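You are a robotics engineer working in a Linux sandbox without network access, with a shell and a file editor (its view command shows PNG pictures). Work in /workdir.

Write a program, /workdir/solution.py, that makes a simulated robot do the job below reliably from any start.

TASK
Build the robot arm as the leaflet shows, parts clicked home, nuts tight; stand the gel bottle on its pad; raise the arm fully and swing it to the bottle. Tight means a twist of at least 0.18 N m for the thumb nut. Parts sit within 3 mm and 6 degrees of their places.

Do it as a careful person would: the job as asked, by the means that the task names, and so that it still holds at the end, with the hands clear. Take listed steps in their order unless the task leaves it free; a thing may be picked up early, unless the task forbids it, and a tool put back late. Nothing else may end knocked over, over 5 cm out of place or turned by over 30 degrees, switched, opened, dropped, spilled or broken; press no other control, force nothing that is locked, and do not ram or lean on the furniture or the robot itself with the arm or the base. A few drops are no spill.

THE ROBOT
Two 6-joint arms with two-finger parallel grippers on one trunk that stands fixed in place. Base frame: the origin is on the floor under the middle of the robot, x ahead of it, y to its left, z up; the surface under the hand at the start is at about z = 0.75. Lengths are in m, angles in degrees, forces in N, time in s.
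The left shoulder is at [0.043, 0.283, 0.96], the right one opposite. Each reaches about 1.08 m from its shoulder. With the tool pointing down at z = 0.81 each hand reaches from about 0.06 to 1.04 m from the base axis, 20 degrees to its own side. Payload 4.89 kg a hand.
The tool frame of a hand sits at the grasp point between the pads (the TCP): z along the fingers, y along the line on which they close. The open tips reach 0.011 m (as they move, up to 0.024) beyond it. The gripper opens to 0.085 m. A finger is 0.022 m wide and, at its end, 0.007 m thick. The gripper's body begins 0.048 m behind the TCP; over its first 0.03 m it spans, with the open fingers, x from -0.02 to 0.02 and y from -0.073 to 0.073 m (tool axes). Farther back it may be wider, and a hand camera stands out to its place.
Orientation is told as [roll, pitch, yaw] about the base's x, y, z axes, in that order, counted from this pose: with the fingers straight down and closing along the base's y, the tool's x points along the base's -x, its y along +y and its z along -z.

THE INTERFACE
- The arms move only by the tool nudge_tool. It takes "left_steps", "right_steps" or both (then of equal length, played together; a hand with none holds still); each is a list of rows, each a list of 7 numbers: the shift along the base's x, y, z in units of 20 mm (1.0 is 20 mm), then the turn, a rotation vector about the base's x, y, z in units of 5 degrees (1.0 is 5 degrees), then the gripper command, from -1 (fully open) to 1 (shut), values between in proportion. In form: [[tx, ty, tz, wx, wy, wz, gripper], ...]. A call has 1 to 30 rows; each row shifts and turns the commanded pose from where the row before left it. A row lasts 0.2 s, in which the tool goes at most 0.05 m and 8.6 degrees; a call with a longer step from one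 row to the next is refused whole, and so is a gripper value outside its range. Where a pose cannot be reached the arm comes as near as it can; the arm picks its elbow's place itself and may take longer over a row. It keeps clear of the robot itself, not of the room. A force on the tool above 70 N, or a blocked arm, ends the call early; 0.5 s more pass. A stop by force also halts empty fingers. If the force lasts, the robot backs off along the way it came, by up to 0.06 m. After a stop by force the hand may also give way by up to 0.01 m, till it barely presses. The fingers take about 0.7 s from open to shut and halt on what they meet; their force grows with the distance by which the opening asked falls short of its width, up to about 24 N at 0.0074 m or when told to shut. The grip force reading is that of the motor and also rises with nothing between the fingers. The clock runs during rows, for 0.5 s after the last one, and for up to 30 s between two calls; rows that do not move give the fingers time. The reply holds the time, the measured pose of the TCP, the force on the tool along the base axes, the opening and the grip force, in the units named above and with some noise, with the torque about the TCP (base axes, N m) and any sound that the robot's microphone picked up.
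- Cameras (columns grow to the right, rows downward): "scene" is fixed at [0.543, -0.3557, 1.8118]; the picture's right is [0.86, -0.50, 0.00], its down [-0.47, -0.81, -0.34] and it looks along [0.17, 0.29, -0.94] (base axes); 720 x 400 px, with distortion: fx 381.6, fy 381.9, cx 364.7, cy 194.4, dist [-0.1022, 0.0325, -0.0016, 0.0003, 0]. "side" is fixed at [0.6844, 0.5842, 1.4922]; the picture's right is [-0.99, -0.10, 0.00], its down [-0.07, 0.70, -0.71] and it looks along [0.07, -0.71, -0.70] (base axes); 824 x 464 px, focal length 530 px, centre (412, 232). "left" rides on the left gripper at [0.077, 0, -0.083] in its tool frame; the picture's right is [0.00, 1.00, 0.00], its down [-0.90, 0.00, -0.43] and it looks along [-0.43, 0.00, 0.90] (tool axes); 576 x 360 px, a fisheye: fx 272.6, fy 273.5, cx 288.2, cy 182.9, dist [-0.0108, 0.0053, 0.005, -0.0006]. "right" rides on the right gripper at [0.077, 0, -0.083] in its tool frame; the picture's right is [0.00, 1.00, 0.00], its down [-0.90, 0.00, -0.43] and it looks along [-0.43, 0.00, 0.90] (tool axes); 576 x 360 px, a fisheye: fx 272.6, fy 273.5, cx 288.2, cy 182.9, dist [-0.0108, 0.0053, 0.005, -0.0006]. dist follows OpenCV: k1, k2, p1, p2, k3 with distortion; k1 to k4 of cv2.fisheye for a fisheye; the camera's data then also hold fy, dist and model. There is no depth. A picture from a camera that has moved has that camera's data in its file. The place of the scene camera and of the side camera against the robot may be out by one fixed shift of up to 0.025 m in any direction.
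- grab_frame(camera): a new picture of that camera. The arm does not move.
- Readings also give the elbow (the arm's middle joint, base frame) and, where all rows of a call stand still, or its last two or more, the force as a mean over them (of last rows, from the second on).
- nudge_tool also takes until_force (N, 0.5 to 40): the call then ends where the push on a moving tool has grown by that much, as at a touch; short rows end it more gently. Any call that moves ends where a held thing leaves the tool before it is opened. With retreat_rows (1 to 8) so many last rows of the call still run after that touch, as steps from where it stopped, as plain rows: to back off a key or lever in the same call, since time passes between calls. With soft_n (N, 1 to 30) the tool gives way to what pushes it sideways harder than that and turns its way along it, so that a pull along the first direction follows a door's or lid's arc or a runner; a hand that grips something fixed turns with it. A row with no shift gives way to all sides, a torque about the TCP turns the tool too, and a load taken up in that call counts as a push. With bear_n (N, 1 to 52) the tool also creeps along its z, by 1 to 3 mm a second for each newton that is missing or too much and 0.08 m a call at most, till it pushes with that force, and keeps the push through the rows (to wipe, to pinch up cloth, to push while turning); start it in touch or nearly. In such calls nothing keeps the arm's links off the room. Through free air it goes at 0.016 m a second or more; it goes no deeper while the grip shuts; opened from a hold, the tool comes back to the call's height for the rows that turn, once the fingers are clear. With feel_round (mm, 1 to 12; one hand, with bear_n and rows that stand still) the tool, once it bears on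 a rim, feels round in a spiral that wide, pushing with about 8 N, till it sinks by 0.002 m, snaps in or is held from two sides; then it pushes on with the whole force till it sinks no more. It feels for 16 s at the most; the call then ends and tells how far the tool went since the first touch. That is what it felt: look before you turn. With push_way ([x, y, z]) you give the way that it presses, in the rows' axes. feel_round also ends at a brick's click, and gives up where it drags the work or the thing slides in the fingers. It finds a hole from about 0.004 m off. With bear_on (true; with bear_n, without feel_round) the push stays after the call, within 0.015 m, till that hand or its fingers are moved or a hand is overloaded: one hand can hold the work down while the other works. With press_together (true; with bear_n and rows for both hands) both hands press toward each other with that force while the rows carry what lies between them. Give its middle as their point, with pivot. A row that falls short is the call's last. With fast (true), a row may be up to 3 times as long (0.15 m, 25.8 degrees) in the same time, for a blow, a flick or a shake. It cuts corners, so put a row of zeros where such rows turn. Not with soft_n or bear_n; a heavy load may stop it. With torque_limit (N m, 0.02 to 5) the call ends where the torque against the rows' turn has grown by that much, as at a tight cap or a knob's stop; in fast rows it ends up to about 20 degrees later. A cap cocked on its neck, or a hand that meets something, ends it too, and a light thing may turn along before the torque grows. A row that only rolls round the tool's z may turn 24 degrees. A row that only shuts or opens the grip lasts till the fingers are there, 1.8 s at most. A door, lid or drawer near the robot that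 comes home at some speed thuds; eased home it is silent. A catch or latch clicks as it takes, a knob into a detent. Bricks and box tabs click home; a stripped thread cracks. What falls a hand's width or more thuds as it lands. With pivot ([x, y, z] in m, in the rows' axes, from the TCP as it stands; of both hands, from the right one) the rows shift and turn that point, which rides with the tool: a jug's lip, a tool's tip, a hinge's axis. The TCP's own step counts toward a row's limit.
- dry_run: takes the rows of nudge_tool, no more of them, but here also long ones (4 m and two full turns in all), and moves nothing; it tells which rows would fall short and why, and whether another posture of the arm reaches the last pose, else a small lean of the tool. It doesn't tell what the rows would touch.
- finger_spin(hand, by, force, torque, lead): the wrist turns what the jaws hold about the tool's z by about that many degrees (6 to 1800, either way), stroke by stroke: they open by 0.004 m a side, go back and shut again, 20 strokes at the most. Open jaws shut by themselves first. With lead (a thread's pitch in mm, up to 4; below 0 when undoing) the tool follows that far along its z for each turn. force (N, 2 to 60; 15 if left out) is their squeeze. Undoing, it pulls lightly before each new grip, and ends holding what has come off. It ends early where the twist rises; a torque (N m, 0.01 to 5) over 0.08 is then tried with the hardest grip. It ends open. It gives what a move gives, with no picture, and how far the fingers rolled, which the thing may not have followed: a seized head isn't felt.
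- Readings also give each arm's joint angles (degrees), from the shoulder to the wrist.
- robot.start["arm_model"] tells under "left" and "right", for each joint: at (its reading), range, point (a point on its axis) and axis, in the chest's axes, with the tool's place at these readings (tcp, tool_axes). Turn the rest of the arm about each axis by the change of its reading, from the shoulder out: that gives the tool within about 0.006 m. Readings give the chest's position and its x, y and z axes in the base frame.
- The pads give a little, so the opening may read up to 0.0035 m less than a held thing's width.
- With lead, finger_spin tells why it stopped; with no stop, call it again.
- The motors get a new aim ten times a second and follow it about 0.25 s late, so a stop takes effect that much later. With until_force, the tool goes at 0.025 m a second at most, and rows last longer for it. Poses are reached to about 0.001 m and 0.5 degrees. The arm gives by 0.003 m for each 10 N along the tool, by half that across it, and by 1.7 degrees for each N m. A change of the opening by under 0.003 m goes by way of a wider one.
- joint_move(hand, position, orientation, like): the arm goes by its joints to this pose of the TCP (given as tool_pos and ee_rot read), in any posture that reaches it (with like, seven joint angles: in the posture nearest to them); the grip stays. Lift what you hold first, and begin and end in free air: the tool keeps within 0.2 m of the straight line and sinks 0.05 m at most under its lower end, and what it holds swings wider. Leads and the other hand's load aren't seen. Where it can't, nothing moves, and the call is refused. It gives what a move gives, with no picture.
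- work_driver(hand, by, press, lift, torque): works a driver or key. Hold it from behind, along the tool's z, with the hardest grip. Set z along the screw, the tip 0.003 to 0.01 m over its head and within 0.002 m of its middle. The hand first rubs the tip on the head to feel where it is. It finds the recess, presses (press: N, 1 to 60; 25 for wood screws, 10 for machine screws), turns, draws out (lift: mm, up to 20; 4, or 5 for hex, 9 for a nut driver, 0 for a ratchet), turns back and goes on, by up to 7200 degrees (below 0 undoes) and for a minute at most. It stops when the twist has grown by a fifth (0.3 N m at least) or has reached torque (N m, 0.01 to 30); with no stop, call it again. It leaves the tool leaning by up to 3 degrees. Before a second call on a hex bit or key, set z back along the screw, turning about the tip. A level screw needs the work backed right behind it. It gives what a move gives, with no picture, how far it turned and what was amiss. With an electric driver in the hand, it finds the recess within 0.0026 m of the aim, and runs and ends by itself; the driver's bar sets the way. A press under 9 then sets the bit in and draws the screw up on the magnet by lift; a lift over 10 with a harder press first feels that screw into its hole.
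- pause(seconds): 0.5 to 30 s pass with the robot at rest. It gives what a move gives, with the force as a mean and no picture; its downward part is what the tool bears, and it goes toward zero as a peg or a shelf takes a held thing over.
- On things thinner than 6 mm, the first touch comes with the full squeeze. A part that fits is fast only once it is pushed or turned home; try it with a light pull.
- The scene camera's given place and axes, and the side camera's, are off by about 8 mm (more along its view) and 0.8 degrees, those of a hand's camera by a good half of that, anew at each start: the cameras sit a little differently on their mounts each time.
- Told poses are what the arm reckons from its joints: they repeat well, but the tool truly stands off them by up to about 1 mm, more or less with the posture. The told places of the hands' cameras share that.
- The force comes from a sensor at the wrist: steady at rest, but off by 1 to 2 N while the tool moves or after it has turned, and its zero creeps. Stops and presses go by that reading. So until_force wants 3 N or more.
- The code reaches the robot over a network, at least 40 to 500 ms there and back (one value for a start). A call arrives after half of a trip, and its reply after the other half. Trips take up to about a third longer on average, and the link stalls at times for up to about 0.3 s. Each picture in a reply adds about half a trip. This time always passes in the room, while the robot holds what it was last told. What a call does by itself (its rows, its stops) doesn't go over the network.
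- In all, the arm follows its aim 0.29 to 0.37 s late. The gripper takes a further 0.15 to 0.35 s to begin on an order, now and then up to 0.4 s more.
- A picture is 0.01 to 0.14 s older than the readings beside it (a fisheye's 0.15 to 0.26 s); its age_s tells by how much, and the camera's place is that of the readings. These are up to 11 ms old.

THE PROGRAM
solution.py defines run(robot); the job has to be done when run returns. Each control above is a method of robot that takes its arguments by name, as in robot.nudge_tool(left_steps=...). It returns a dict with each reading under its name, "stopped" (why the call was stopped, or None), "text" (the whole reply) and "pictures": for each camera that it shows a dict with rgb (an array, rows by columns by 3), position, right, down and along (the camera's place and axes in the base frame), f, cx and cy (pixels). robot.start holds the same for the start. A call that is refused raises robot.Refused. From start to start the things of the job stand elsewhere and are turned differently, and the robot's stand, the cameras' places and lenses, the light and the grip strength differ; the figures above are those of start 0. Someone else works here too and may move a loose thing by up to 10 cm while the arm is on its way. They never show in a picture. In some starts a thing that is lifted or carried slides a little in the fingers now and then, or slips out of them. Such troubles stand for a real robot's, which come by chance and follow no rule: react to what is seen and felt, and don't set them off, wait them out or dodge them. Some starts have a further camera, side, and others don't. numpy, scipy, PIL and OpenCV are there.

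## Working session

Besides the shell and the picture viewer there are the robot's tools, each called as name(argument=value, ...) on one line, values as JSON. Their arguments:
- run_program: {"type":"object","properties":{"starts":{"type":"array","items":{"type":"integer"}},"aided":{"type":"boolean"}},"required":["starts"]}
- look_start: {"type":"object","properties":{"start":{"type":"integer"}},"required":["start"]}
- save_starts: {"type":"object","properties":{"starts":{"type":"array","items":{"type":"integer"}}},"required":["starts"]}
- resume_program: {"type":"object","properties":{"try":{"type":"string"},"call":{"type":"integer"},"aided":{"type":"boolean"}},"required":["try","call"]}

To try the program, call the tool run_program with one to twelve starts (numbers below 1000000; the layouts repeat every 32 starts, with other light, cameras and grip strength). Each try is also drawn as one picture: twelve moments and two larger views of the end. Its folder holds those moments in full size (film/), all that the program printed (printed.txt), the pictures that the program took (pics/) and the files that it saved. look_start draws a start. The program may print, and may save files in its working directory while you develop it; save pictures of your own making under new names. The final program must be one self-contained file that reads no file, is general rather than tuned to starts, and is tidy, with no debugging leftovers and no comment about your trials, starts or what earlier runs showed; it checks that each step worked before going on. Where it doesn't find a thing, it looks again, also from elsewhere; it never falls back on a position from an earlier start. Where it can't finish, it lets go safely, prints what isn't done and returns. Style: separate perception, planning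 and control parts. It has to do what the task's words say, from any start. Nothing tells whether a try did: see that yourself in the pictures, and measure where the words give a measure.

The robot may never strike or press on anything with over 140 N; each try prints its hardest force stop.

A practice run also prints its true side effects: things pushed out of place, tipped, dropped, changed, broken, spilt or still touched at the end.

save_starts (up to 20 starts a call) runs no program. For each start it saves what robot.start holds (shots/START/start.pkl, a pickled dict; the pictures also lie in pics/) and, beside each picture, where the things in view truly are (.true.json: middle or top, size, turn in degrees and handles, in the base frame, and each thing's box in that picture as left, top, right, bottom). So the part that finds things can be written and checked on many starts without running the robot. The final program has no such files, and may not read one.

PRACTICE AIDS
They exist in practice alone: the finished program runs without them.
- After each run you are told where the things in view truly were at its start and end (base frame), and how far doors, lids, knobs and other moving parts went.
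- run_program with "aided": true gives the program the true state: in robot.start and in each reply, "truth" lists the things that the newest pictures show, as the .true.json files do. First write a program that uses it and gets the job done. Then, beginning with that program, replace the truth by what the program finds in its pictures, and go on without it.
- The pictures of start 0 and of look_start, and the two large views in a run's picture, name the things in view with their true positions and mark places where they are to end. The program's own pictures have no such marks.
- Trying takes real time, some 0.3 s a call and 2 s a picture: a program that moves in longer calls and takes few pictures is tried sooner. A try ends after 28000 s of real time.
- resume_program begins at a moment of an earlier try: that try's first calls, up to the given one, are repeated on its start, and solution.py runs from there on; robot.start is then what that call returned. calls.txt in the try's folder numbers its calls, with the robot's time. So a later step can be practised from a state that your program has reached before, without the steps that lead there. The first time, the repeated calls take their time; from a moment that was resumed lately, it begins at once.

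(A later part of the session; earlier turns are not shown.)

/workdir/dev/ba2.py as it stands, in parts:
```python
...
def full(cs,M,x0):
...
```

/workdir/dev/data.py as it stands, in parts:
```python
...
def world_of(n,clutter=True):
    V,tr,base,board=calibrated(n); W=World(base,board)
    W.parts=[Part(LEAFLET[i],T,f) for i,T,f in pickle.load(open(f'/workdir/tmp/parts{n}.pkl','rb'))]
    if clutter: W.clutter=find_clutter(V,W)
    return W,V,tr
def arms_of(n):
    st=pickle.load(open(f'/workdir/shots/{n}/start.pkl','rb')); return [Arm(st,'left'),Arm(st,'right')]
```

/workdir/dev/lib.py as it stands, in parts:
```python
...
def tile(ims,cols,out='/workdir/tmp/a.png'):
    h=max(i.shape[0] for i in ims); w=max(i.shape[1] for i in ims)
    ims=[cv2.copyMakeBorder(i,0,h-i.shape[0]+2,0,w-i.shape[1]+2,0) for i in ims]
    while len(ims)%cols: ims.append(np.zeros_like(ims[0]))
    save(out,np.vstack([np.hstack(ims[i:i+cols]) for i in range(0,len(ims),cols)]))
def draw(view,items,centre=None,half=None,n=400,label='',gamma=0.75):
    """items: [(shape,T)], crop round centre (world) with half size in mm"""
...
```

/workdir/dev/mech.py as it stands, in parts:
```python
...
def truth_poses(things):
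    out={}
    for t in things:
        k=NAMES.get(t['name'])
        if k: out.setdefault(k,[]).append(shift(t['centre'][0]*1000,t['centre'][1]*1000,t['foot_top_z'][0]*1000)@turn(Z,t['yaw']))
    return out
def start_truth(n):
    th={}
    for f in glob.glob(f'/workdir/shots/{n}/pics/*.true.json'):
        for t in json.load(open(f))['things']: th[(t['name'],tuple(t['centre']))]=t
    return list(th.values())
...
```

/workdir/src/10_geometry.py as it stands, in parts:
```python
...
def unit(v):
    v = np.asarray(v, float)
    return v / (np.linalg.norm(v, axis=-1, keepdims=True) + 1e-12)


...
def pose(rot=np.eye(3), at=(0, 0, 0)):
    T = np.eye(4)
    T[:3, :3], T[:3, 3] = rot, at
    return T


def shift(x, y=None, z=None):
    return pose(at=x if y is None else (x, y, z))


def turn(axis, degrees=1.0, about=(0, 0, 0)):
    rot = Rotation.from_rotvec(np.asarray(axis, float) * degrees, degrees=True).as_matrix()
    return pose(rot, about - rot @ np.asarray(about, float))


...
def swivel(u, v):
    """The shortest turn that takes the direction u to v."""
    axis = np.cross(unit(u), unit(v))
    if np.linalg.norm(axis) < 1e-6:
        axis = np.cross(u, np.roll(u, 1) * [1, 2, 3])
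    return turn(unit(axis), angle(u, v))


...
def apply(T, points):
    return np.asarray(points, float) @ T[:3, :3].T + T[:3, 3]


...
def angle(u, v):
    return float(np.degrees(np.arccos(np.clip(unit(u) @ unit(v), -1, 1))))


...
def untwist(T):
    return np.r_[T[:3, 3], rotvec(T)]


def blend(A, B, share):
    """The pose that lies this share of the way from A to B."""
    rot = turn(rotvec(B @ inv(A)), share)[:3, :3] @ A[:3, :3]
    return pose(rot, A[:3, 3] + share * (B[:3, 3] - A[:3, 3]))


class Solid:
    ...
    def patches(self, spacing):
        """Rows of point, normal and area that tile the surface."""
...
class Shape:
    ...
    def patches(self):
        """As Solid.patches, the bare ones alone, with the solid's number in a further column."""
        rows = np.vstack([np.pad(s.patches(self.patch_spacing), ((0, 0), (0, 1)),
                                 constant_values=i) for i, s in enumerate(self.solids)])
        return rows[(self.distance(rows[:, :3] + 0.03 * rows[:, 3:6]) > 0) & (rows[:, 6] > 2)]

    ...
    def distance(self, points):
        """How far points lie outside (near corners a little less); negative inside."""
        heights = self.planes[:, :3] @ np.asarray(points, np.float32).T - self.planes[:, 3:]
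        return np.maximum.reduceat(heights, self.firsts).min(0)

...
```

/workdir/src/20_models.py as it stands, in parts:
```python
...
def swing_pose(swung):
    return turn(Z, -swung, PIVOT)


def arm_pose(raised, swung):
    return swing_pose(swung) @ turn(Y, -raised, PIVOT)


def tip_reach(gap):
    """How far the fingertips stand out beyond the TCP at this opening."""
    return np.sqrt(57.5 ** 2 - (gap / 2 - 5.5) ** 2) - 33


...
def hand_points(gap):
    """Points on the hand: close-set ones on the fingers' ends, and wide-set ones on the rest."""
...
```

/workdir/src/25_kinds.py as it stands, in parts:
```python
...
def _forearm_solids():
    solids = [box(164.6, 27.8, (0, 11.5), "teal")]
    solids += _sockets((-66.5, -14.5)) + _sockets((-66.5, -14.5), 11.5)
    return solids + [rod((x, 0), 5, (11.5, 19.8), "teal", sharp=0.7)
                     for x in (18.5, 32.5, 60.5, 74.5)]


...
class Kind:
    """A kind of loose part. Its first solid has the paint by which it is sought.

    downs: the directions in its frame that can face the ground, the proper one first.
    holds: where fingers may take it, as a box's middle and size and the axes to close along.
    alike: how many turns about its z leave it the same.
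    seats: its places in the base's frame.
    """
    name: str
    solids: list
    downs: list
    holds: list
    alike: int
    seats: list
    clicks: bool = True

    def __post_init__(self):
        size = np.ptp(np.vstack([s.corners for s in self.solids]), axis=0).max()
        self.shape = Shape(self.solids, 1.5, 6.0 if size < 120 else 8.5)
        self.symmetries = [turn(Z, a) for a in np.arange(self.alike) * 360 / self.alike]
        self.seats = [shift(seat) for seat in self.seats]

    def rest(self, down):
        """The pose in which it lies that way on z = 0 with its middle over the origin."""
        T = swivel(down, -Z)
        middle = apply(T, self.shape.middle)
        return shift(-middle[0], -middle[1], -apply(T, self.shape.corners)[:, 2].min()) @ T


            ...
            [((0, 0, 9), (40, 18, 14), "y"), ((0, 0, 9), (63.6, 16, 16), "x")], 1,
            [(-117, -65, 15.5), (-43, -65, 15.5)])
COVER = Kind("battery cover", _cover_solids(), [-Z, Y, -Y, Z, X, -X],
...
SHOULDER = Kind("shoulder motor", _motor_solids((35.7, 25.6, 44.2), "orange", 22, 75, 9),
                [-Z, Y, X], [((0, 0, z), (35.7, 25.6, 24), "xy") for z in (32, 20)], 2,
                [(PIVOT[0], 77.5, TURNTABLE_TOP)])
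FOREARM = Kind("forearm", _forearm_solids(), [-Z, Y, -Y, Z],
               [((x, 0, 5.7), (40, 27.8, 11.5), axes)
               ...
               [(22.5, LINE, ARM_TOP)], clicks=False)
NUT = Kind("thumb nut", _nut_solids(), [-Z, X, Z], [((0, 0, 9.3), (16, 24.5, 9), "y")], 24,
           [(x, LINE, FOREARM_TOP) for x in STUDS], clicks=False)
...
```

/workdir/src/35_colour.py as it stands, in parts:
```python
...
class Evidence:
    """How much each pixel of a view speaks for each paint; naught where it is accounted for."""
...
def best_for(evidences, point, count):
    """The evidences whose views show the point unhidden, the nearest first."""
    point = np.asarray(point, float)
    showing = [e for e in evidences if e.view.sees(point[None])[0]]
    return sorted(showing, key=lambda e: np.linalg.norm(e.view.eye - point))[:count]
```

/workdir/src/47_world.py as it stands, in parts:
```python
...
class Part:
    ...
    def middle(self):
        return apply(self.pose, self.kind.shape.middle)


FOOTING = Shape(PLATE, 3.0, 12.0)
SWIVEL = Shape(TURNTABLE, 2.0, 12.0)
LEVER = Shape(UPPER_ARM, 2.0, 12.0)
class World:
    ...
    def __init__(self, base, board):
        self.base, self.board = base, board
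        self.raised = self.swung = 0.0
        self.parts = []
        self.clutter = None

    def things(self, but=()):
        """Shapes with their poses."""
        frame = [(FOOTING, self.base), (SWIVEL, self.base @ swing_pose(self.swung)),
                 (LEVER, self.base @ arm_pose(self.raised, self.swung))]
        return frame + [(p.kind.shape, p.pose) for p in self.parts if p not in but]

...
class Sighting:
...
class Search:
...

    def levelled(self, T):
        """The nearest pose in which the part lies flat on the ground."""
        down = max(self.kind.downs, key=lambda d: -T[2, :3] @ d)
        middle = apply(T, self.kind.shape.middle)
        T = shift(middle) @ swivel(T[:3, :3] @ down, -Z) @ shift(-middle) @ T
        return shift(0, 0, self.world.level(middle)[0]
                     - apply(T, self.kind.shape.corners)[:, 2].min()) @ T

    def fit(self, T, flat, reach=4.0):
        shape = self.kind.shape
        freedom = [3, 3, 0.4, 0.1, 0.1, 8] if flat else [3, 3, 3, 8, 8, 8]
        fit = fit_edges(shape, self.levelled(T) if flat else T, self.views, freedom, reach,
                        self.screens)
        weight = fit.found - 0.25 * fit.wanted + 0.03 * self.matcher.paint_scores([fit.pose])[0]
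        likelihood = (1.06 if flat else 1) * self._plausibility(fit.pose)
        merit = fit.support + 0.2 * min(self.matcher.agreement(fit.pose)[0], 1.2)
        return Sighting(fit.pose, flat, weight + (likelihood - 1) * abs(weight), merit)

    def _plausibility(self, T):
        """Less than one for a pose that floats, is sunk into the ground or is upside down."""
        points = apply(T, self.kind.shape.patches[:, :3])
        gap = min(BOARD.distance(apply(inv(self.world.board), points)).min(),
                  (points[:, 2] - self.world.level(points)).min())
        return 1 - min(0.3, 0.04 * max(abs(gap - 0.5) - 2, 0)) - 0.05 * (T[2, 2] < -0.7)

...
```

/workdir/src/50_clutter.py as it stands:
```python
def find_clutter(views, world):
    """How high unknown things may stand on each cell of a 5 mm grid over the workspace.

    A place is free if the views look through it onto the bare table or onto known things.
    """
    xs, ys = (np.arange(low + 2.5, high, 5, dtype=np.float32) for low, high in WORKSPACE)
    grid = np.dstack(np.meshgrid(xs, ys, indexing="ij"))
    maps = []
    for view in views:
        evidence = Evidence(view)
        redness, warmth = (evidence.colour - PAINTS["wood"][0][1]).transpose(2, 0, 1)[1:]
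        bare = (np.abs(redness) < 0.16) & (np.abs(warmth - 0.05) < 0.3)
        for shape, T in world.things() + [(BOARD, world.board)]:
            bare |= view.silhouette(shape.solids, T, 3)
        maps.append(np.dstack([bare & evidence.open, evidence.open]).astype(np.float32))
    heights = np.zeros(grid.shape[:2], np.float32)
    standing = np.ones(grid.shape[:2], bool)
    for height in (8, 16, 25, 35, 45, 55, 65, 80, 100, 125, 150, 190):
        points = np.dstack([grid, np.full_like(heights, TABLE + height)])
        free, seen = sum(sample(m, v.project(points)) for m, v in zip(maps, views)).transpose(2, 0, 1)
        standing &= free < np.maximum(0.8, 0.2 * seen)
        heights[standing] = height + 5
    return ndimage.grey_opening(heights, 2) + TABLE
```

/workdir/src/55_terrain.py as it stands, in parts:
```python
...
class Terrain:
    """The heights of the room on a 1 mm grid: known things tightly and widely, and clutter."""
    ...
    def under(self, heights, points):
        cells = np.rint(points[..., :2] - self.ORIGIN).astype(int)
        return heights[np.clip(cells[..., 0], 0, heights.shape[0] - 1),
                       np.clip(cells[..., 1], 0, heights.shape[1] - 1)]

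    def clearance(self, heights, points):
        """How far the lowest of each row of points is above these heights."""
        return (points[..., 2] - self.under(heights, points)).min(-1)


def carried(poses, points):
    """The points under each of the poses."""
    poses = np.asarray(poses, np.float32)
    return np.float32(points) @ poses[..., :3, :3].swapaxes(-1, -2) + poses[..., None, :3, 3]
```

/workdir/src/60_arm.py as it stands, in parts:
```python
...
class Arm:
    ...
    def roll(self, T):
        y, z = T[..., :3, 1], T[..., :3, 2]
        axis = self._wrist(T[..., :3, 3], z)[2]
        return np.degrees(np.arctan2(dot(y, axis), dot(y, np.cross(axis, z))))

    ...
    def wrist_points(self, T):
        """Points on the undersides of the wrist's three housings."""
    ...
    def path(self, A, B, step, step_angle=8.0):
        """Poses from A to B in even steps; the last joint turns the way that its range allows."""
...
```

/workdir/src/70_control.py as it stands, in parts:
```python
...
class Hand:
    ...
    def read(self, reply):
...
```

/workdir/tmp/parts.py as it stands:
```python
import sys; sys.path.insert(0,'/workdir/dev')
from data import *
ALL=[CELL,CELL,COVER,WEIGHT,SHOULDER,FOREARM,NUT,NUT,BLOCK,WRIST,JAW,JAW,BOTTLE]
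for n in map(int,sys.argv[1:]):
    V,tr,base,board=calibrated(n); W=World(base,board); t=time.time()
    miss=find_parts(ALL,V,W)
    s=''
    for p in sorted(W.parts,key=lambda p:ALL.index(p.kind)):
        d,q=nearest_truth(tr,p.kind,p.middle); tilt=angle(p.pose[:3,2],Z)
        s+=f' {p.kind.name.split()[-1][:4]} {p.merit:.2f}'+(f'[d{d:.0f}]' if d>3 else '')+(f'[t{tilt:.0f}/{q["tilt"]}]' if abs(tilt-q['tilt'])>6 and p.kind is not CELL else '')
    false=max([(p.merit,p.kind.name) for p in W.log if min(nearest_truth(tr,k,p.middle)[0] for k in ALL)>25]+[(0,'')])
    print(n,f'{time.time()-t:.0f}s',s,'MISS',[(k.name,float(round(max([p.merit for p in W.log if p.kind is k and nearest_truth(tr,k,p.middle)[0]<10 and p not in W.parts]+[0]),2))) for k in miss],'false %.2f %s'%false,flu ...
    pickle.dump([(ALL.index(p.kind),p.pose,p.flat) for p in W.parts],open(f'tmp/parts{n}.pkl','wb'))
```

View /workdir/tmp/a.png

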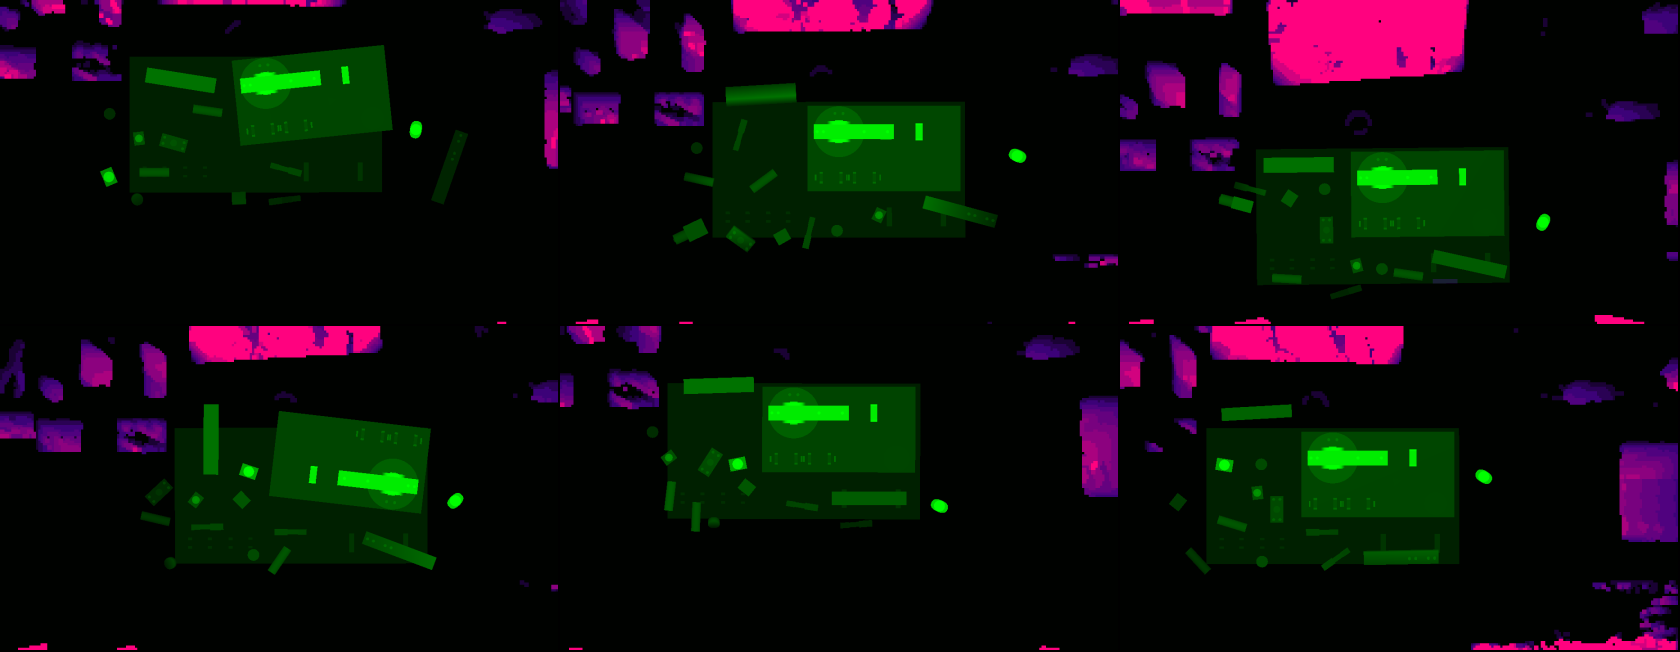

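```bash
cd /workdir; export OMP_NUM_THREADS=1; python - <<'E'
p='src/50_clutter.py'; s=open(p).read()
s=s.replace("bare = (np.abs(redness) < 0.16) & (np.abs(warmth - 0.05) < 0.3)","bare = (np.abs(redness - 0.02) < 0.13) & (np.abs(warmth - 0.1) < 0.23)")
s=s.replace("return ndimage.grey_opening(heights, 2) + TABLE","return ndimage.grey_closing(ndimage.grey_opening(heights, 2), 5) + TABLE")
open(p,'w').write(s)
E
cat > src/62_grasps.py <<'E'


# --------------------------------------------------------------------------------------
# Planning: grasps, and the ways of a part from where it lies to its seat
# --------------------------------------------------------------------------------------

PLAY = 7.0


class Grasps:
    """All ways to take a kind of part: the tool's pose in its frame, the width and a cost."""

    def __init__(self, kind):
        rows = [row for middle, size, axes in kind.holds for axis in axes
                for row in self._around(kind, np.array(middle), np.array(size), "xyz".index(axis))]
        self.poses, self.widths, self.costs = (np.array(column) for column in zip(*rows))

    @staticmethod
    def _around(kind, middle, size, axis):
        y, u, v = np.roll(np.eye(3), -axis, 0)
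        width = size[axis]
        face = np.mgrid[-0.45:0.46:0.1, -0.45:0.46:0.1].reshape(2, -1).T @ [u * size, v * size]
        body = np.vstack(hand_points(width + PLAY))
        for a in np.radians(np.arange(0, 360, 15)):
            z = np.cos(a) * u + np.sin(a) * v
            depth = np.abs(z) @ size / 2
            for bite in np.unique(np.minimum([12, 7.5, 4.5, 2, -1], depth - 2)):
                on_pad = (np.abs(face @ np.cross(y, z)) < 11) & (face @ z < bite)
                area = on_pad.mean() * (u @ size) * (v @ size)
                for side in (y, -y):
                    G = pose(np.array([np.cross(side, z), side, z]).T,
                             middle + z * (bite - tip_reach(width - 2)))
                    if area > 70 and kind.shape.distance(apply(G, body)).min() > 2:
                        lever = abs(middle[0] - kind.shape.middle[0])
                        yield G, width, 150 / area + lever / 60 + 0.5 * (width > 45)


grasps_of = functools.lru_cache(None)(Grasps)


def way_out(T):
    """The direction in which open fingers leave a part: as upright as their pads allow."""
    y = T[..., :3, 1]
    return unit(Z - y * y[..., 2:])


def grasp_costs(kind, P, arms, terrain, rough=False):
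    """What each grasp of the part at the pose P costs for each arm; infinite where it can't be.

    A rough reckoning knows of nothing in the way but the ground, and so never says too much.
    """
    grasps = grasps_of(kind)
    costs = np.full((len(arms), len(grasps.poses)), np.inf, np.float32)
    up = P[2, :3] @ grasps.poses[:, :3, :3]
    index = np.flatnonzero((up[:, 2] < -0.2) & (np.abs(up[:, 1]) < 0.58))
    tools, widths = P @ grasps.poses[index], grasps.widths[index]
    shared = grasps.costs[index] + 3 * (1 + up[index, 2]) + 8 * up[index, 1] ** 2
    ground = apply(P, kind.shape.corners)[:, 2].min()
    for width in np.unique(widths):
        these = widths == width
        if rough:
            lowest = (tools[these, 2, :3] @ _outermost(width).T).min(1) + tools[these, 2, 3]
            shared[these] += np.where(lowest > ground + 1, 0, np.inf)
        else:
            shared[these] += _crowding(tools[these], width, terrain)
    tools, index, shared = (a[np.isfinite(shared)] for a in (tools, index, shared))
    for row, arm in zip(costs, arms):
        slack = np.minimum(arm.slack(tools), arm.slack(shift(0, 0, 45) @ tools))
        cost = shared + 0.05 * np.maximum(25 - slack, 0) + (np.abs(arm.roll(tools)) / 160) ** 6
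        cost += np.maximum(-arm.sign * tools[:, 1, 3], 0) / 600
        if not rough:
            slack[terrain.clearance(terrain.wide, arm.wrist_points(tools)) < 12] = -1
        row[index] = np.where(slack > 3, cost, np.inf)
    return costs.ravel()


@functools.lru_cache(None)
def _outermost(width):
    points = np.vstack([*hand_points(width + PLAY), hand_points(width - 2)[0]])
    return points[np.unique(np.argmax(SIGHTS @ points.T, 1))]


def _crowding(tools, width, terrain):
    """The cost of what stands near the hand at these poses."""
    ends, rest = (carried(tools, points) for points in hand_points(width + PLAY))
    shut = carried(tools, hand_points(width - 2)[0][:24])
    backed = ends + 15 * np.float32(way_out(tools))[:, None]
    tight = np.min([terrain.clearance(terrain.tight, p) for p in (ends, shut, backed)], 0)
    fingers, body = (terrain.clearance(terrain.wide, p) for p in (ends, rest))
    unknown = np.minimum(*(terrain.clearance(terrain.clutter, p) for p in (ends, rest)))
    cost = (np.clip(-fingers, 0, 4) / 4 + np.clip(1.5 - tight, 0, 1.5) / 3
            + np.clip(10 - body, 0, 10) / 6 + np.clip(-unknown / 3, 0, 12))
    return np.where((tight > 0.2) & (body > 1.5), cost, np.inf)


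def free_spots(world, terrain, count=12):
    """Places with level, bare ground around them, the roomiest first."""
    ground = np.maximum(terrain.tight, terrain.clutter)[::4, ::4]
    cells = np.indices(ground.shape).reshape(2, -1).T * 4 + terrain.ORIGIN
    points = np.c_[cells, np.zeros(len(cells))]
    level = world.level(points).reshape(ground.shape)
    front = apply(world.board, BOARD.corners)[:, 0].min()
    off_board = np.abs(points[:, :2] - world.board[:2, 3]) - [170, 440]
    bare = (ground < level + 1.5) & (ndimage.minimum_filter(level, 3) == level)
    bare &= ((points[:, 0] > front) & (off_board.max(1) < 0)).reshape(ground.shape)
    room = ndimage.distance_transform_edt(bare).ravel() * 4
    spots = []
    while len(spots) < count and room.max() > 24:
        spots.append(np.r_[cells[np.argmax(room)], level.ravel()[np.argmax(room)]])
        room[np.linalg.norm(cells - spots[-1][:2], axis=1) < 70] = 0
    return spots


def _resting_cost(kind, P, terrain):
    """The cost of setting a part down at P, where its ground should be level and free."""
    corners = apply(P, kind.shape.corners)
    ground = corners[:, 2].min()
    points = apply(P, kind.shape.patches[:, :3])
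    around = np.vstack([points + [x, y, 0] for x, y in ((8, 8), (8, -8), (-8, 8), (-8, -8))])
    heights = np.maximum(*(terrain.under(h, around) for h in (terrain.tight, terrain.clutter)))
    if np.abs(heights - ground - 0.8).max() > 1.5:
        return np.inf
    tall = np.ptp(corners[:, 2]) / (kind.shape.high - kind.shape.low).min()
    return 0.3 * tall + 1.5 * np.mean(terrain.under(terrain.everything, around) > ground + 12)


@dataclass
class Transfer:
    """One carry: a part that has the pose start is taken at start @ grasp and brought to goal."""
    arm: Arm
    start: np.ndarray
    grasp: np.ndarray
    width: float
    goal: np.ndarray
    seat: np.ndarray
    cost: float


def plan_transfer(part, seats, world, arms, shunned=()):
    """The first carry of the cheapest way to one of the seats, by way of free spots if need be.

    seats: poses in the base's frame. shunned: poses of the tool that have failed before.
    """
    kind, terrain, grasps = part.kind, Terrain(world, [part]), grasps_of(part.kind)
    starts = [part.pose @ S for S in kind.symmetries]
    seats = [seat @ S for seat in seats for S in kind.symmetries]
    goals = [world.place(seat) for seat in seats]
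    picks = np.array([grasp_costs(kind, P, arms, terrain) for P in starts])
    for row, P in zip(picks, starts):
        for T in shunned:
            alike = np.abs((P @ grasps.poses - T)[:, :3, 1:3]).max((1, 2)) < 0.3
            row += np.tile(alike * 2.0, len(arms))
    places = np.array([_seating_costs(kind, P, arms, terrain) for P in goals])
    pick = picks.min(0)
    steady = part.flat or kind.shape.radius > 30 and kind is not SHOULDER
    direct = pick + places.min(0) + (0 if part.flat else 1 if steady else 20)
    k, cost = np.argmin(direct), direct.min()
    goal, seat = goals[np.argmin(places[:, k])], seats[np.argmin(places[:, k])]
    if cost > 9:
        detour = _detour(kind, pick, places.min(0), world, arms, terrain)
        if detour[0] < cost:
            (cost, k, goal), seat = detour, None
    if not np.isfinite(cost):
        return None
    arm, g = divmod(k, len(grasps.poses))
    return Transfer(arms[arm], starts[np.argmin(picks[:, k])], grasps.poses[g], grasps.widths[g],
                    goal, seat, cost)


def _seating_costs(kind, P, arms, terrain):
    """As grasp_costs, but a part is pressed home with the tool upright or leaning but little."""
    grasps = grasps_of(kind)
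    lean = np.degrees(np.arccos(np.clip(-grasps.poses[:, 2, 2], -1, 1)))
    lever = np.abs(apply(np.eye(4), grasps.poses[:, :3, 3] + grasps.poses[:, :3, 2] * 20)[:, 0]
                   - kind.holds[0][0][0])
    extra = np.where(lean < (1 if kind is NUT else 50), (lean / 30) ** 2 + (lever / 15) ** 2, np.inf)
    return grasp_costs(kind, P, arms, terrain) + np.tile(extra, len(arms))


def _detour(kind, pick, place, world, arms, terrain):
    """The cost, the first grasp and the first stop of the best way with stops on free spots."""
    stops = [shift(spot) @ turn(Z, a) @ kind.rest(down) @ S for spot in free_spots(world, terrain)
             for down in kind.downs for a in range(0, 360, 30)
             for S in [np.eye(4)]]
    stays = np.array([_resting_cost(kind, P, terrain) + 3 for P in stops])
    stops, stays = [P for P, c in zip(stops, stays) if np.isfinite(c)], stays[np.isfinite(stays)]
    if not stops:
        return np.inf, None, None
    costs = np.array([grasp_costs(kind, P, arms, terrain, rough=True) for P in stops])
    checked = set()
    while True:
        onward, values = [place], []
        for _ in range(3):
            values.append((costs + onward[-1]).min(1) + stays)
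            onward.append((costs + values[-1][:, None]).min(0))
        totals = pick + np.array(onward[1:])
        count, first = np.unravel_index(np.argmin(totals), totals.shape)
        if not np.isfinite(totals.min()):
            return np.inf, None, None
        chain, k = [], first
        for left in range(count, -1, -1):
            chain.append(np.argmin(costs[:, k] + values[left]))
            k = np.argmin(costs[chain[-1]] + onward[left])
        if checked.issuperset(chain):
            return totals.min(), first, stops[chain[0]]
        for n in set(chain) - checked:
            costs[n] = grasp_costs(kind, stops[n], arms, terrain)
        checked.update(chain)
E
python - <<'E'
p='/workdir/src/47_world.py'; s=open(p).read()
s=s.replace('''    def things(self''','''    def carrier(self, seat):
        """The piece of the base that a seat rides on, as a shape and its pose."""
        if seat[2, 3] < TURNTABLE_TOP:
            return FOOTING, self.base
        if seat[2, 3] < ARM_TOP:
            return SWIVEL, self.base @ swing_pose(self.swung)
        return LEVER, self.base @ arm_pose(self.raised, self.swung)

    def place(self, seat):
        return self.carrier(seat)[1] @ seat

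    def things(self''')
open(p,'w').write(s)
E
cat > tmp/plan.py <<'E'
import sys; sys.path.insert(0,'/workdir/dev')
from data import *
def desc(tr):
    a,b=tr.start@tr.grasp,tr.goal@tr.grasp
    return f"{tr.arm.side[0]}w{tr.width:.0f}/{angle(a[:3,2],-Z):.0f}/{angle(b[:3,2],-Z):.0f}"+('' if tr.seat is not None else f">")
for n in map(int,sys.argv[1:]):
    W,V,tr=world_of(n); arms=arms_of(n); s=''; t=time.time()
    for kind in LEAFLET:
        part=[p for p in W.parts if p.kind is kind and p.seat is None][0]
        seats=[q for q in kind.seats if not any(p.seat is not None and np.allclose(p.seat[:3,3],q[:3,3]) for p in W.parts)]
        s+=f' | {kind.name.split()[-1][:4]} '
        for i in range(5):
            tf=plan_transfer(part,seats,W,arms)
            if tf is None: s+='NONE'; part.pose=W.place(seats[0]); part.seat=seats[0]; break
            if i==0: s+=f'{tf.cost:.0f} '
            s+=desc(tf); part.pose=tf.goal; part.flat=True
            if tf.seat is not None: part.seat=tf.seat; break
    print(n,f'{time.time()-t:.0f}s',s,flush=True)
E
python tmp/plan.py 0 2 4 5 6 7 8 > tmp/l1.txt 2>&1 & python tmp/plan.py 10 13 14 19 21 27 28 > tmp/l.txt 2>&1; wait; cat tmp/l1.txt tmp/l.txt
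```

```text
0 7s  | cell 1 rw18/0/0 | cell 2 rw18/15/15 | cove 3 lw32/15/15 | coun 6 rw30/11/15>rw26/15/15 | moto 5 rw36/15/15 | fore 2 rw28/0/0 | nut 9 lw24/15/15>rw24/0/0 | nut 10 lw24/15/0>rw24/0/0 | bloc 2 rw28/0/0 | moto 2 rw22/15/15 | jaw NONE | jaw 12 rw13/0/0>rw70/15/15 | bott 1 rw25/0/0
2 5s  | cell 1 rw18/0/0 | cell 1 rw18/0/0 | cove 1 rw32/0/0 | coun 2 rw26/15/15 | moto 1 rw36/0/0 | fore 3 rw28/12/15 | nut 20 rw24/29/15>rw24/60/30>rw24/0/0 | nut 3 rw24/0/0 | bloc 1 rw28/0/0 | moto 6 lw22/14/15>rw22/0/0 | jaw 3 rw13/0/0 | jaw 4 rw13/15/15 | bott 2 rw37/1/0
4 4s  | cell 7 rw64/46/0 | cell 1 rw18/0/0 | cove NONE | coun 1 rw26/0/0 | moto 7 lw36/30/60>rw36/0/0 | fore 2 rw28/8/0 | nut 8 lw24/15/15>rw24/0/0 | nut 3 rw24/0/0 | bloc 4 rw58/11/15 | moto 2 rw22/0/0 | jaw 3 rw13/0/0 | jaw 4 rw13/15/15 | bott 2 rw25/1/0
5 5s  | cell 2 lw18/10/0 | cell 1 rw18/0/0 | cove 1 rw32/0/0 | coun 1 lw26/0/0 | moto 1 rw36/0/0 | fore 9 rw28/22/15>rw28/0/0 | nut 8 lw24/15/15>rw24/0/0 | nut 9 lw24/29/15>rw24/0/0 | bloc 4 rw28/15/15 | moto 3 rw22/30/30 | jaw 14 rw70/29/45>rw13/0/0 | jaw NONE | bott 2 rw25/6/0
6 1s  | cell 1 rw18/0/0 | cell 3 lw18/14/0 | cove 1 lw32/0/0 | coun 1 rw26/0/0 | moto 1 rw36/0/0 | fore 2 rw28/1/0 | nut 3 rw24/0/0 | nut 3 rw24/0/0 | bloc 1 rw28/0/0 | moto 1 rw22/0/0 | jaw 4 rw13/0/0 | jaw 8 rw70/15/15 | bott 1 rw25/0/0
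7 3s  | cell 1 rw18/0/0 | cell 1 lw18/0/0 | cove 1 lw32/0/0 | coun 1 rw26/0/0 | moto 1 rw36/0/0 | fore NONE | nut 3 rw24/0/0 | nut 3 rw24/0/0 | bloc 8 rw58/45/45 | moto 1 rw22/0/0 | jaw NONE | jaw NONE | bott 1 rw25/0/0
8 4s  | cell 7 rw64/15/15>rw18/0/0 | cell 4 rw18/30/30 | cove 1 rw32/0/0 | coun 1 lw26/0/0 | moto 7 lw26/30/60>rw36/0/0 | fore NONE | nut 3 rw24/0/0 | nut 3 rw24/0/0 | bloc 1 rw28/0/0 | moto 2 rw22/15/15 | jaw 5 rw13/5/15 | jaw 23 lw70/45/45 | bott 1 rw25/0/0
10 7s  | cell 3 rw18/15/15 | cell 3 rw18/15/15 | cove 9 lw32/40/45>rw32/30/30 | coun 5 lw26/0/0>rw26/0/0 | moto 3 rw36/30/30 | fore NONE | nut 8 lw24/15/15>rw24/0/0 | nut 8 lw24/15/15>rw24/0/0 | bloc 2 rw28/15/15 | moto 1 rw22/0/0 | jaw 11 rw70/45/45 | jaw 4 rw13/15/15 | bott 4 rw37/30/30
13 2s  | cell 2 rw18/0/0 | cell 1 rw18/0/0 | cove 1 rw32/0/0 | coun 1 rw30/0/0 | moto 1 rw36/0/0 | fore 2 rw28/5/0 | nut 8 lw24/16/15>rw24/0/0 | nut 3 rw24/0/0 | bloc 1 rw28/0/0 | moto 1 rw22/0/0 | jaw 3 rw13/0/0 | jaw 2 rw13/0/0 | bott 1 rw25/0/0
14 3s  | cell 5 rw64/0/0 | cell 1 lw18/0/0 | cove 6 rw32/39/45 | coun 2 rw26/15/15 | moto 8 lw26/0/0>rw36/15/15 | fore NONE | nut 9 lw24/15/15>rw24/0/0 | nut 4 rw24/0/0 | bloc 1 rw28/0/0 | moto 2 rw22/0/0 | jaw 3 rw13/0/0 | jaw 3 rw13/0/0 | bott 1 rw25/0/0
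19 4s  | cell 1 rw18/0/0 | cell 1 lw18/0/0 | cove 1 lw32/0/0 | coun 1 lw26/0/0 | moto 11 lw26/15/15>lw26/45/45>rw36/0/0 | fore 16 rw28/20/0 | nut 3 lw24/0/0 | nut 3 rw24/0/0 | bloc 2 rw28/0/0 | moto 4 rw28/0/0 | jaw 11 lw70/45/45 | jaw 3 rw13/0/0 | bott 1 rw25/0/0
21 6s  | cell 6 lw64/32/0 | cell 2 rw18/0/0 | cove 7 lw32/30/30>lw32/0/0 | coun 2 lw26/15/15 | moto 4 rw36/15/15 | fore NONE | nut 9 lw24/15/15>rw24/0/0 | nut NONE | bloc 4 rw28/17/15 | moto 6 lw22/0/0>rw22/0/0 | jaw 3 rw13/0/0 | jaw 21 lw70/15/15>rw13/0/0 | bott 1 rw25/0/0
27 5s  | cell 1 lw18/0/0 | cell 3 lw18/15/15 | cove 10 lw27/45/45>lw32/75/15 | coun 1 lw26/0/0 | moto 1 lw36/0/0 | fore 8 rw28/34/30 | nut 3 rw24/0/0 | nut 9 lw24/15/15>rw24/0/0 | bloc 1 rw28/0/0 | moto 6 lw22/2/0>rw22/0/0 | jaw 4 rw13/15/15 | jaw 3 rw13/0/0 | bott 1 rw25/0/0
28 5s  | cell 1 lw18/0/0 | cell 1 lw18/0/0 | cove 11 lw27/45/45>rw32/75/15 | coun 1 lw26/0/0 | moto 4 lw36/15/15 | fore 1 rw28/0/0 | nut 8 lw24/15/15>rw24/0/0 | nut 9 lw24/15/15>rw24/0/0 | bloc 2 rw28/15/15 | moto 1 rw22/0/0 | jaw NONE | jaw 3 rw13/0/0 | bott 1 rw25/0/0
```

```bash
cd /workdir; export OMP_NUM_THREADS=1; python - <<'E'
p='src/62_grasps.py'; s=open(p).read()
a=s.index('        for a in np.radians(np.arange(0, 360, 15)):'); b=s.index('grasps_of =')
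s=s[:a]+'''        for a in np.radians(np.arange(0, 360, 15)):
            z = np.cos(a) * u + np.sin(a) * v
            x = np.cross(y, z)
            bites = np.unique(np.minimum([12, 7.5, 4.5, 2, -1], np.abs(z) @ size / 2 - 2))
            asides = (0, -6, 6) if np.abs(x) @ size < 25 else (0,)
            for bite, aside, side in itertools.product(bites, asides, (1, -1)):
                on_pad = (np.abs(face @ x - aside) < 11) & (face @ z < bite)
                area = on_pad.mean() * (u @ size) * (v @ size)
                G = pose(np.array([side * x, side * y, z]).T,
                         middle + aside * x + (bite - tip_reach(width - 2)) * z)
                if area > 55 and kind.shape.distance(apply(G, body)).min() > 2:
                    lever = abs(middle[0] - kind.shape.middle[0])
                    yield G, width, 150 / area + lever / 60 + abs(aside) / 12 + (width > 45)


'''+s[b:]
s=s.replace("shared = grasps.costs[index] + 3 * (1 + up[index, 2]) + 8 * up[index, 1] ** 2","shared = grasps.costs[index] + 1.6 * np.arccos(np.minimum(-up[index, 2], 1)) + 5 * up[index, 1] ** 2")
a=s.index("    starts = [part.pose @ S"); b=s.index("def _seating_costs")
s=s[:a]+'''    seats = [seat @ S for seat in seats for S in kind.symmetries]
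    goals = [world.place(seat) for seat in seats]
    places = np.array([_seating_costs(kind, P, arms, terrain) for P in goals])
    plans = []
    for share in (0, 0.5, 1):
        righted = blend(part.pose, kind.levelled(part.pose), share)
        righted[:3, 3] += part.middle - apply(righted, kind.shape.middle)
        starts = [righted @ S for S in kind.symmetries]
        picks = np.array([grasp_costs(kind, P, arms, terrain) for P in starts]) + 8 * share
        for (row, P), T in itertools.product(zip(picks, starts), shunned):
            row += np.tile(np.abs((P @ grasps.poses - T)[:, :3, 1:3]).max((1, 2)) < 0.3, len(arms)) * 3
        pick = picks.min(0)
        steady = part.flat or share == 0 and kind.shape.radius > 30 and kind is not SHOULDER
        direct = pick + places.min(0) + (0 if part.flat else 1 if steady else 30)
        k, cost = np.argmin(direct), direct.min()
        goal, seat = goals[np.argmin(places[:, k])], seats[np.argmin(places[:, k])]
        if cost > 9 and np.isfinite(pick.min()):
            detour = _detour(kind, pick, places.min(0), world, arms, terrain)
            if detour[0] < cost:
                (cost, k, goal), seat = detour, None
        arm, g = divmod(k, len(grasps.poses))
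        plans.append(Transfer(arms[arm], starts[np.argmin(picks[:, k])], grasps.poses[g],
                              grasps.widths[g], goal, seat, cost))
        if part.flat or cost < 16:
            break
    best = min(plans, key=lambda plan: plan.cost)
    return best if np.isfinite(best.cost) else None


'''+s[b:]
s=s.replace('''    lever = np.abs(apply(np.eye(4), grasps.poses[:, :3, 3] + grasps.poses[:, :3, 2] * 20)[:, 0]
                   - kind.holds[0][0][0])
    extra = np.where(lean < (1 if kind is NUT else 50), (lean / 30) ** 2 + (lever / 15) ** 2, np.inf)
''','''    lever = np.linalg.norm(apply_all(grasps.poses, 18 * Z)[:, :2] - kind.holds[0][0][:2], axis=1)
    extra = (lean / 35) ** 2 + (lever / 15) ** 2 + 10 * (grasps.widths > 60)
    extra[(lean + lever > 1) if kind is NUT else (lean > 50)] = np.inf
''').replace("apply_all(grasps.poses, 18 * Z)[:, :2]","(grasps.poses @ [0, 0, 18, 1])[:, :2]")
s=s.replace('''kind.rest(down) @ S for spot in free_spots(world, terrain)
             for down in kind.downs for a in range(0, 360, 30)
             for S in [np.eye(4)]]''','''kind.rest(down) for spot in free_spots(world, terrain)
             for down in kind.downs for a in range(0, 360, 30)]''')
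open(p,'w').write(s)

p='src/25_kinds.py'; s=open(p).read()
s=s.replace('''    def rest(self, down):''','''    def levelled(self, T):
        """The pose, turned about the middle till the nearest face to lie on is level."""
        down = max(self.downs, key=lambda d: -T[2, :3] @ d)
        middle = apply(T, self.shape.middle)
        return shift(middle) @ swivel(T[:3, :3] @ down, -Z) @ shift(-middle) @ T

    def unrolled(self, T):
        """For a part that is round about its x, the like pose whose y is level."""
        roll = np.degrees(np.arctan2(-T[2, 1], T[2, 2])) if self.rolls else 0
        return T @ turn(X, roll, self.shape.middle)

    def rest(self, down):''')
s=s.replace("    clicks: bool = True\n","    clicks: bool = True\n    rolls: bool = False\n")
s=s.replace("[(-117, -65, 15.5), (-43, -65, 15.5)])","[(-117, -65, 15.5), (-43, -65, 15.5)], rolls=True)")
s=s.replace('[((0, 0, 9.3), (16, 24.5, 9), "y")]','[((0, 0, 7.3), (16, 24.5, 13), "y")]')
s=s.replace('_forearm_solids(), [-Z, Y, -Y, Z],','_forearm_solids(), [-Z, Y, -Y, Z, X, -X],')
open(p,'w').write(s)

p='src/47_world.py'; s=open(p).read()
a=s.index('        down = max(self.kind.downs'); b=s.index('    def fit(self')
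s=s[:a]+'''        T, shape = self.kind.levelled(self.kind.unrolled(T)), self.kind.shape
        ground = self.world.level(apply(T, shape.middle))[0]
        return shift(0, 0, ground - apply(T, shape.corners)[:, 2].min()) @ T

'''+s[b:]
s=s.replace("return Sighting(fit.pose, flat,","return Sighting(self.kind.unrolled(fit.pose), flat,")
s=s.replace("- 0.05 * (T[2, 2] < -0.7)","- 0.12 * (T[2, 2] < -0.7)")
open(p,'w').write(s)
E
python tmp/parts.py 0 2 4 5 6 7 8 > tmp/l1.txt & python tmp/parts.py 10 13 14 19 21 27 28 > tmp/l.txt; wait; cat tmp/l1.txt tmp/l.txt | grep -o -E '^[0-9]+ [0-9]+s|[a-z]+ [0-9.]+\[[^ ]*|MISS \[.+\]' | tr '\n' ' '; echo
python tmp/plan.py 0 2 4 5 6 7 8 > tmp/l1.txt 2>&1 & python tmp/plan.py 10 13 14 19 21 27 28 > tmp/l.txt 2>&1; wait; cat tmp/l1.txt tmp/l.txt | sed -E 's/\| [a-z]+ [0-5] [lr]w[0-9]+\/[0-9]+\/[0-9]+ //g'
```

```text
0 24s nut 0.84[t15/0] jaw 0.81[t90/0] 2 21s 4 17s cove 0.80[t34/27] 5 15s nut 0.77[t44/52] bott 0.61[d4] 6 15s 7 15s jaw 0.87[t90/0] jaw 0.84[t90/0] 8 15s fore 0.82[t180/0] 10 18s fore 0.91[t180/0] jaw 0.86[t90/0] 13 23s nut 0.84[t31/24] 14 17s 19 18s jaw 0.91[t90/0] 21 14s 27 21s 28 14s jaw 0.85[t87/12] 
0 13s  | coun 7 rw30/11/15>rw26/15/15 | nut 8 lw24/0/0>rw24/0/0 | nut 9 lw24/15/0>rw24/0/0 | jaw 25 rw70/45/45 | jaw 23 rw13/0/0>rw70/15/15 | bott 1 rw25/0/0
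2 9s  | nut 18 rw24/41/0>rw24/60/30>rw24/0/0 | moto 7 lw22/14/15>rw22/0/0 | bott 2 rw37/1/0
4 7s  | cove 12 lw32/48/45>rw32/0/0 | moto 8 lw36/30/60>rw36/0/0 | nut 7 lw24/0/0>rw24/0/0 | bott 2 rw25/1/0
5 11s  | fore 9 rw28/22/15>rw28/0/0 | nut 7 lw24/0/0>rw24/0/0 | nut 9 lw24/44/0>rw24/0/0 | jaw 16 rw70/29/45>rw13/0/0 | jaw 35 rw70/45/45>rw70/60/30 | bott 2 rw25/6/0
6 4s  | jaw 13 lw70/15/15>rw13/0/0 | bott 1 rw25/0/0
7 6s  | bloc 6 lw28/0/0>rw28/0/0 | jaw 23 rw70/45/45 | jaw NONE | bott 1 rw25/0/0
8 6s  | cell 9 rw64/15/15>rw18/0/0 | moto 8 lw26/30/60>rw36/0/0 | fore 13 rw28/45/45>rw28/75/15 | jaw 35 lw70/45/45 | bott 1 rw25/0/0
10 13s  | cove 10 lw32/40/45>rw32/30/30 | coun 5 lw26/0/0>rw26/0/0 | fore 13 rw28/45/45>rw28/75/15 | nut 7 lw24/0/0>rw24/0/0 | nut 7 lw24/0/0>rw24/0/0 | jaw 22 rw70/45/45 | bott 4 rw37/30/30
13 6s  | nut 8 lw24/16/15>rw24/0/0 | bott 1 rw25/0/0
14 6s  | cell 8 rw64/0/0>rw18/0/0 | cove 6 rw32/39/45 | moto 8 lw26/0/0>rw36/15/15 | nut 8 lw24/15/15>rw24/0/0 | bott 1 rw25/0/0
19 8s  | moto 12 lw26/15/15>rw26/30/60>rw36/0/0 | fore 16 rw28/20/0 | jaw 22 lw70/45/45 | bott 1 rw25/0/0
21 9s  | cove 7 lw32/30/30>lw32/0/0 | nut 8 lw24/0/0>rw24/0/0 | nut NONE | moto 6 lw22/0/0>rw22/0/0 | jaw 14 lw70/0/0>rw13/0/0 | bott 1 rw25/0/0
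27 5s  | cove 11 lw27/45/45>lw32/75/15 | fore 7 rw28/34/30 | nut 7 lw24/0/0>rw24/0/0 | moto 6 lw22/2/0>rw22/0/0 | bott 1 rw25/0/0
28 9s  | cove 12 lw27/45/45>rw32/75/15 | nut 7 lw24/0/0>rw24/0/0 | nut 8 lw24/0/0>rw24/0/0 | jaw 23 lw70/58/30 | bott 1 rw25/0/0
```

```bash
cd /workdir; export OMP_NUM_THREADS=1; python - <<'E'
p='src/62_grasps.py'; s=open(p).read()
s=s.replace('''    extra = (lean / 35) ** 2 + (lever / 15) ** 2 + 10 * (grasps.widths > 60)
    extra[(lean + lever > 1) if kind is NUT else (lean > 50)] = np.inf''','''    extra = (lean / 35) ** 2 + (lever / 15) ** 2
    extra[(lean + lever > 1) if kind is NUT else (lean > 50) | (grasps.widths > 60)] = np.inf''')
s=s.replace("yield G, width, 150 / area + lever / 60 + abs(aside) / 12 + (width > 45)","yield G, width, 90 / area + lever / 100 + abs(aside) / 20 + (width > 45) / 2")
open(p,'w').write(s)
E
cat > tmp/t.py <<'E'
import sys; sys.path.insert(0,'/workdir/dev')
from data import *
ims=[]
for n,k in ((7,JAW),(21,NUT),(19,FOREARM),(5,JAW),(8,JAW)):
    W,V,tr=world_of(n); arms=arms_of(n)
    for p in W.parts:
        if p.kind is not k: continue
        Tn=Terrain(W,[p]); c=np.min([grasp_costs(k,p.pose@S,arms,Tn) for S in k.symmetries],0); r=np.min([grasp_costs(k,p.pose@S,arms,Tn,True) for S in k.symmetries],0)
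        print(n,k.name,p.flat,untwist(p.pose).round(),np.isfinite(c).sum(),c.min(),np.isfinite(r).sum(),r.min(),len(free_spots(W,Tn)),len(c))
        if c.min()>3:
            ims+=[draw(e.view,[(k.shape,p.pose)],p.middle,k.shape.radius+45,260,f'{n}') for e in best_for([Evidence(v) for v in V],p.middle,2)]
tile(ims,6)
E
python tmp/t.py
```

```text
7 jaw True [ 544. -120.  757.  -65.   76.  -76.] 154 2.5128427 155 0.60242194 12 2232
7 jaw True [569.   9. 767.  63.  79.  79.] 215 0.62669766 150 0.61117435 12 2232
21 thumb nut True [864. 274. 750.  -0.   0. -19.] 126 0.5409513 118 0.54086757 12 1284
21 thumb nut False [670. 138. 758.  27. -45. -59.] 262 1.9743567 468 0.6068296 12 1284
19 forearm False [ 491. -156.  766.   17.  -15.  -79.] 164 13.669951 44 1.6699518 12 2240
5 jaw False [ 513. -156.  758.   20.  -11. -112.] 258 2.8522766 176 1.4798515 12 2232
5 jaw True [495. -15. 757. -74.  61. -61.] 124 12.655561 155 0.5999741 12 2232
8 jaw False [ 680.  189.  757.   -8.  -11. -104.] 62 1.9662209 104 0.74313873 12 2232
8 jaw True [456. -21. 757. -60. -81.  81.] 40 14.677762 153 0.6120458 12 2232
```

View /workdir/tmp/a.png

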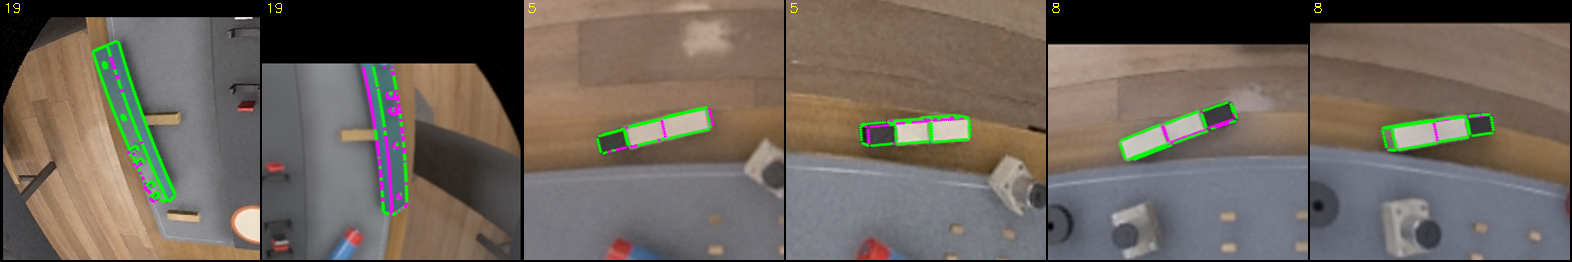

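```bash
cd /workdir; export OMP_NUM_THREADS=1; python - <<'E'
p='src/50_clutter.py'; s=open(p).read()
s=s.replace("    standing = np.ones(grid.shape[:2], bool)\n","    standing = grid[..., 0] > world.front + 30\n")
open(p,'w').write(s)
p='src/47_world.py'; s=open(p).read()
s=s.replace("        self.raised = self.swung = 0.0\n","        self.front = apply(board, BOARD.corners)[:, 0].min()\n        self.raised = self.swung = 0.0\n")
open(p,'w').write(s)
p='src/62_grasps.py'; s=open(p).read()
s=s.replace("    front = apply(world.board, BOARD.corners)[:, 0].min()\n","").replace("(points[:, 0] > front)","(points[:, 0] > world.front)")
open(p,'w').write(s)
E
cat > tmp/t.py <<'E'
import sys; sys.path.insert(0,'/workdir/dev')
from data import *
for n in range(32):
    base=truth_poses(start_truth(n))['base'][0]; arms=arms_of(n); s=''
    for seat in NUT.seats:
        T=base@seat@shift(0,0,25)@DOWN
        s+=str([[int(a.slack(shift(0,0,h)@T)) for h in (0,25,45)] for a in arms[1:]])
    if arms[1].slack(T)<70: print(n,s,arms[1].shoulder.round())
E
python tmp/t.py
python tmp/plan.py 0 2 4 5 6 7 8 > tmp/l1.txt 2>&1 & python tmp/plan.py 10 13 14 19 21 27 28 > tmp/l.txt 2>&1; wait; cat tmp/l1.txt tmp/l.txt | sed -E 's/\| [a-z]+ [0-5] [lr]w[0-9]+\/[0-9]+\/[0-9]+( |$)//g; s/\| nut [0-8] lw24\/[0-9]+\/[0-9]+>rw24\/0\/0 //g'
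```

```text
0 [[15, 10, 6]][[23, 18, 14]] [  60. -420.  960.]
14 [[21, 16, 11]][[35, 30, 26]] [  60. -420.  960.]
17 [[50, 45, 40]][[68, 63, 58]] [  60. -420.  960.]
21 [[4, 0, -4]][[21, 16, 12]] [  60. -420.  960.]
28 [[31, 26, 21]][[51, 46, 41]] [  60. -420.  960.]
31 [[4, 0, -4]][[21, 16, 12]] [  60. -420.  960.]
0 9s  | coun 6 rw30/4/0>rw26/15/15 | jaw NONE | jaw NONE 
2 5s  | nut 7 rw24/19/30>rw24/0/0 | moto 6 lw22/23/0>rw22/0/0 
4 5s  | cove 11 lw32/48/45>rw32/0/0 | moto 7 lw36/45/45>rw36/0/0 
5 5s  | jaw NONE 
6 2s  
7 4s  | bloc 7 rw58/45/45 | jaw NONE | jaw NONE 
8 5s  | moto 7 lw26/30/60>rw36/0/0 | fore 12 rw28/45/45>rw28/75/15 | jaw NONE 
10 10s  | cove 9 rw32/40/45>rw32/15/15 | coun 4 lw26/0/0>rw26/0/0 | fore 12 rw28/45/45>rw28/75/15 | jaw NONE 
13 4s  
14 5s  | cell 6 rw64/0/0>rw18/0/0 | cove 6 rw32/39/45 | moto 8 lw26/0/0>rw36/15/15 
19 4s  | moto 12 lw26/15/15>rw26/30/60>rw36/0/0 | jaw NONE 
21 8s  | cove 7 lw32/30/30>lw32/0/0 | nut NONE | moto 5 lw22/0/0>rw22/0/0 | jaw 10 rw70/0/0>rw13/0/0 
27 5s  | cove 11 lw27/45/45>lw32/75/15 | moto 5 lw22/2/0>rw22/0/0 
28 8s  | cove 11 lw27/45/45>rw32/75/15 | jaw NONE 
```

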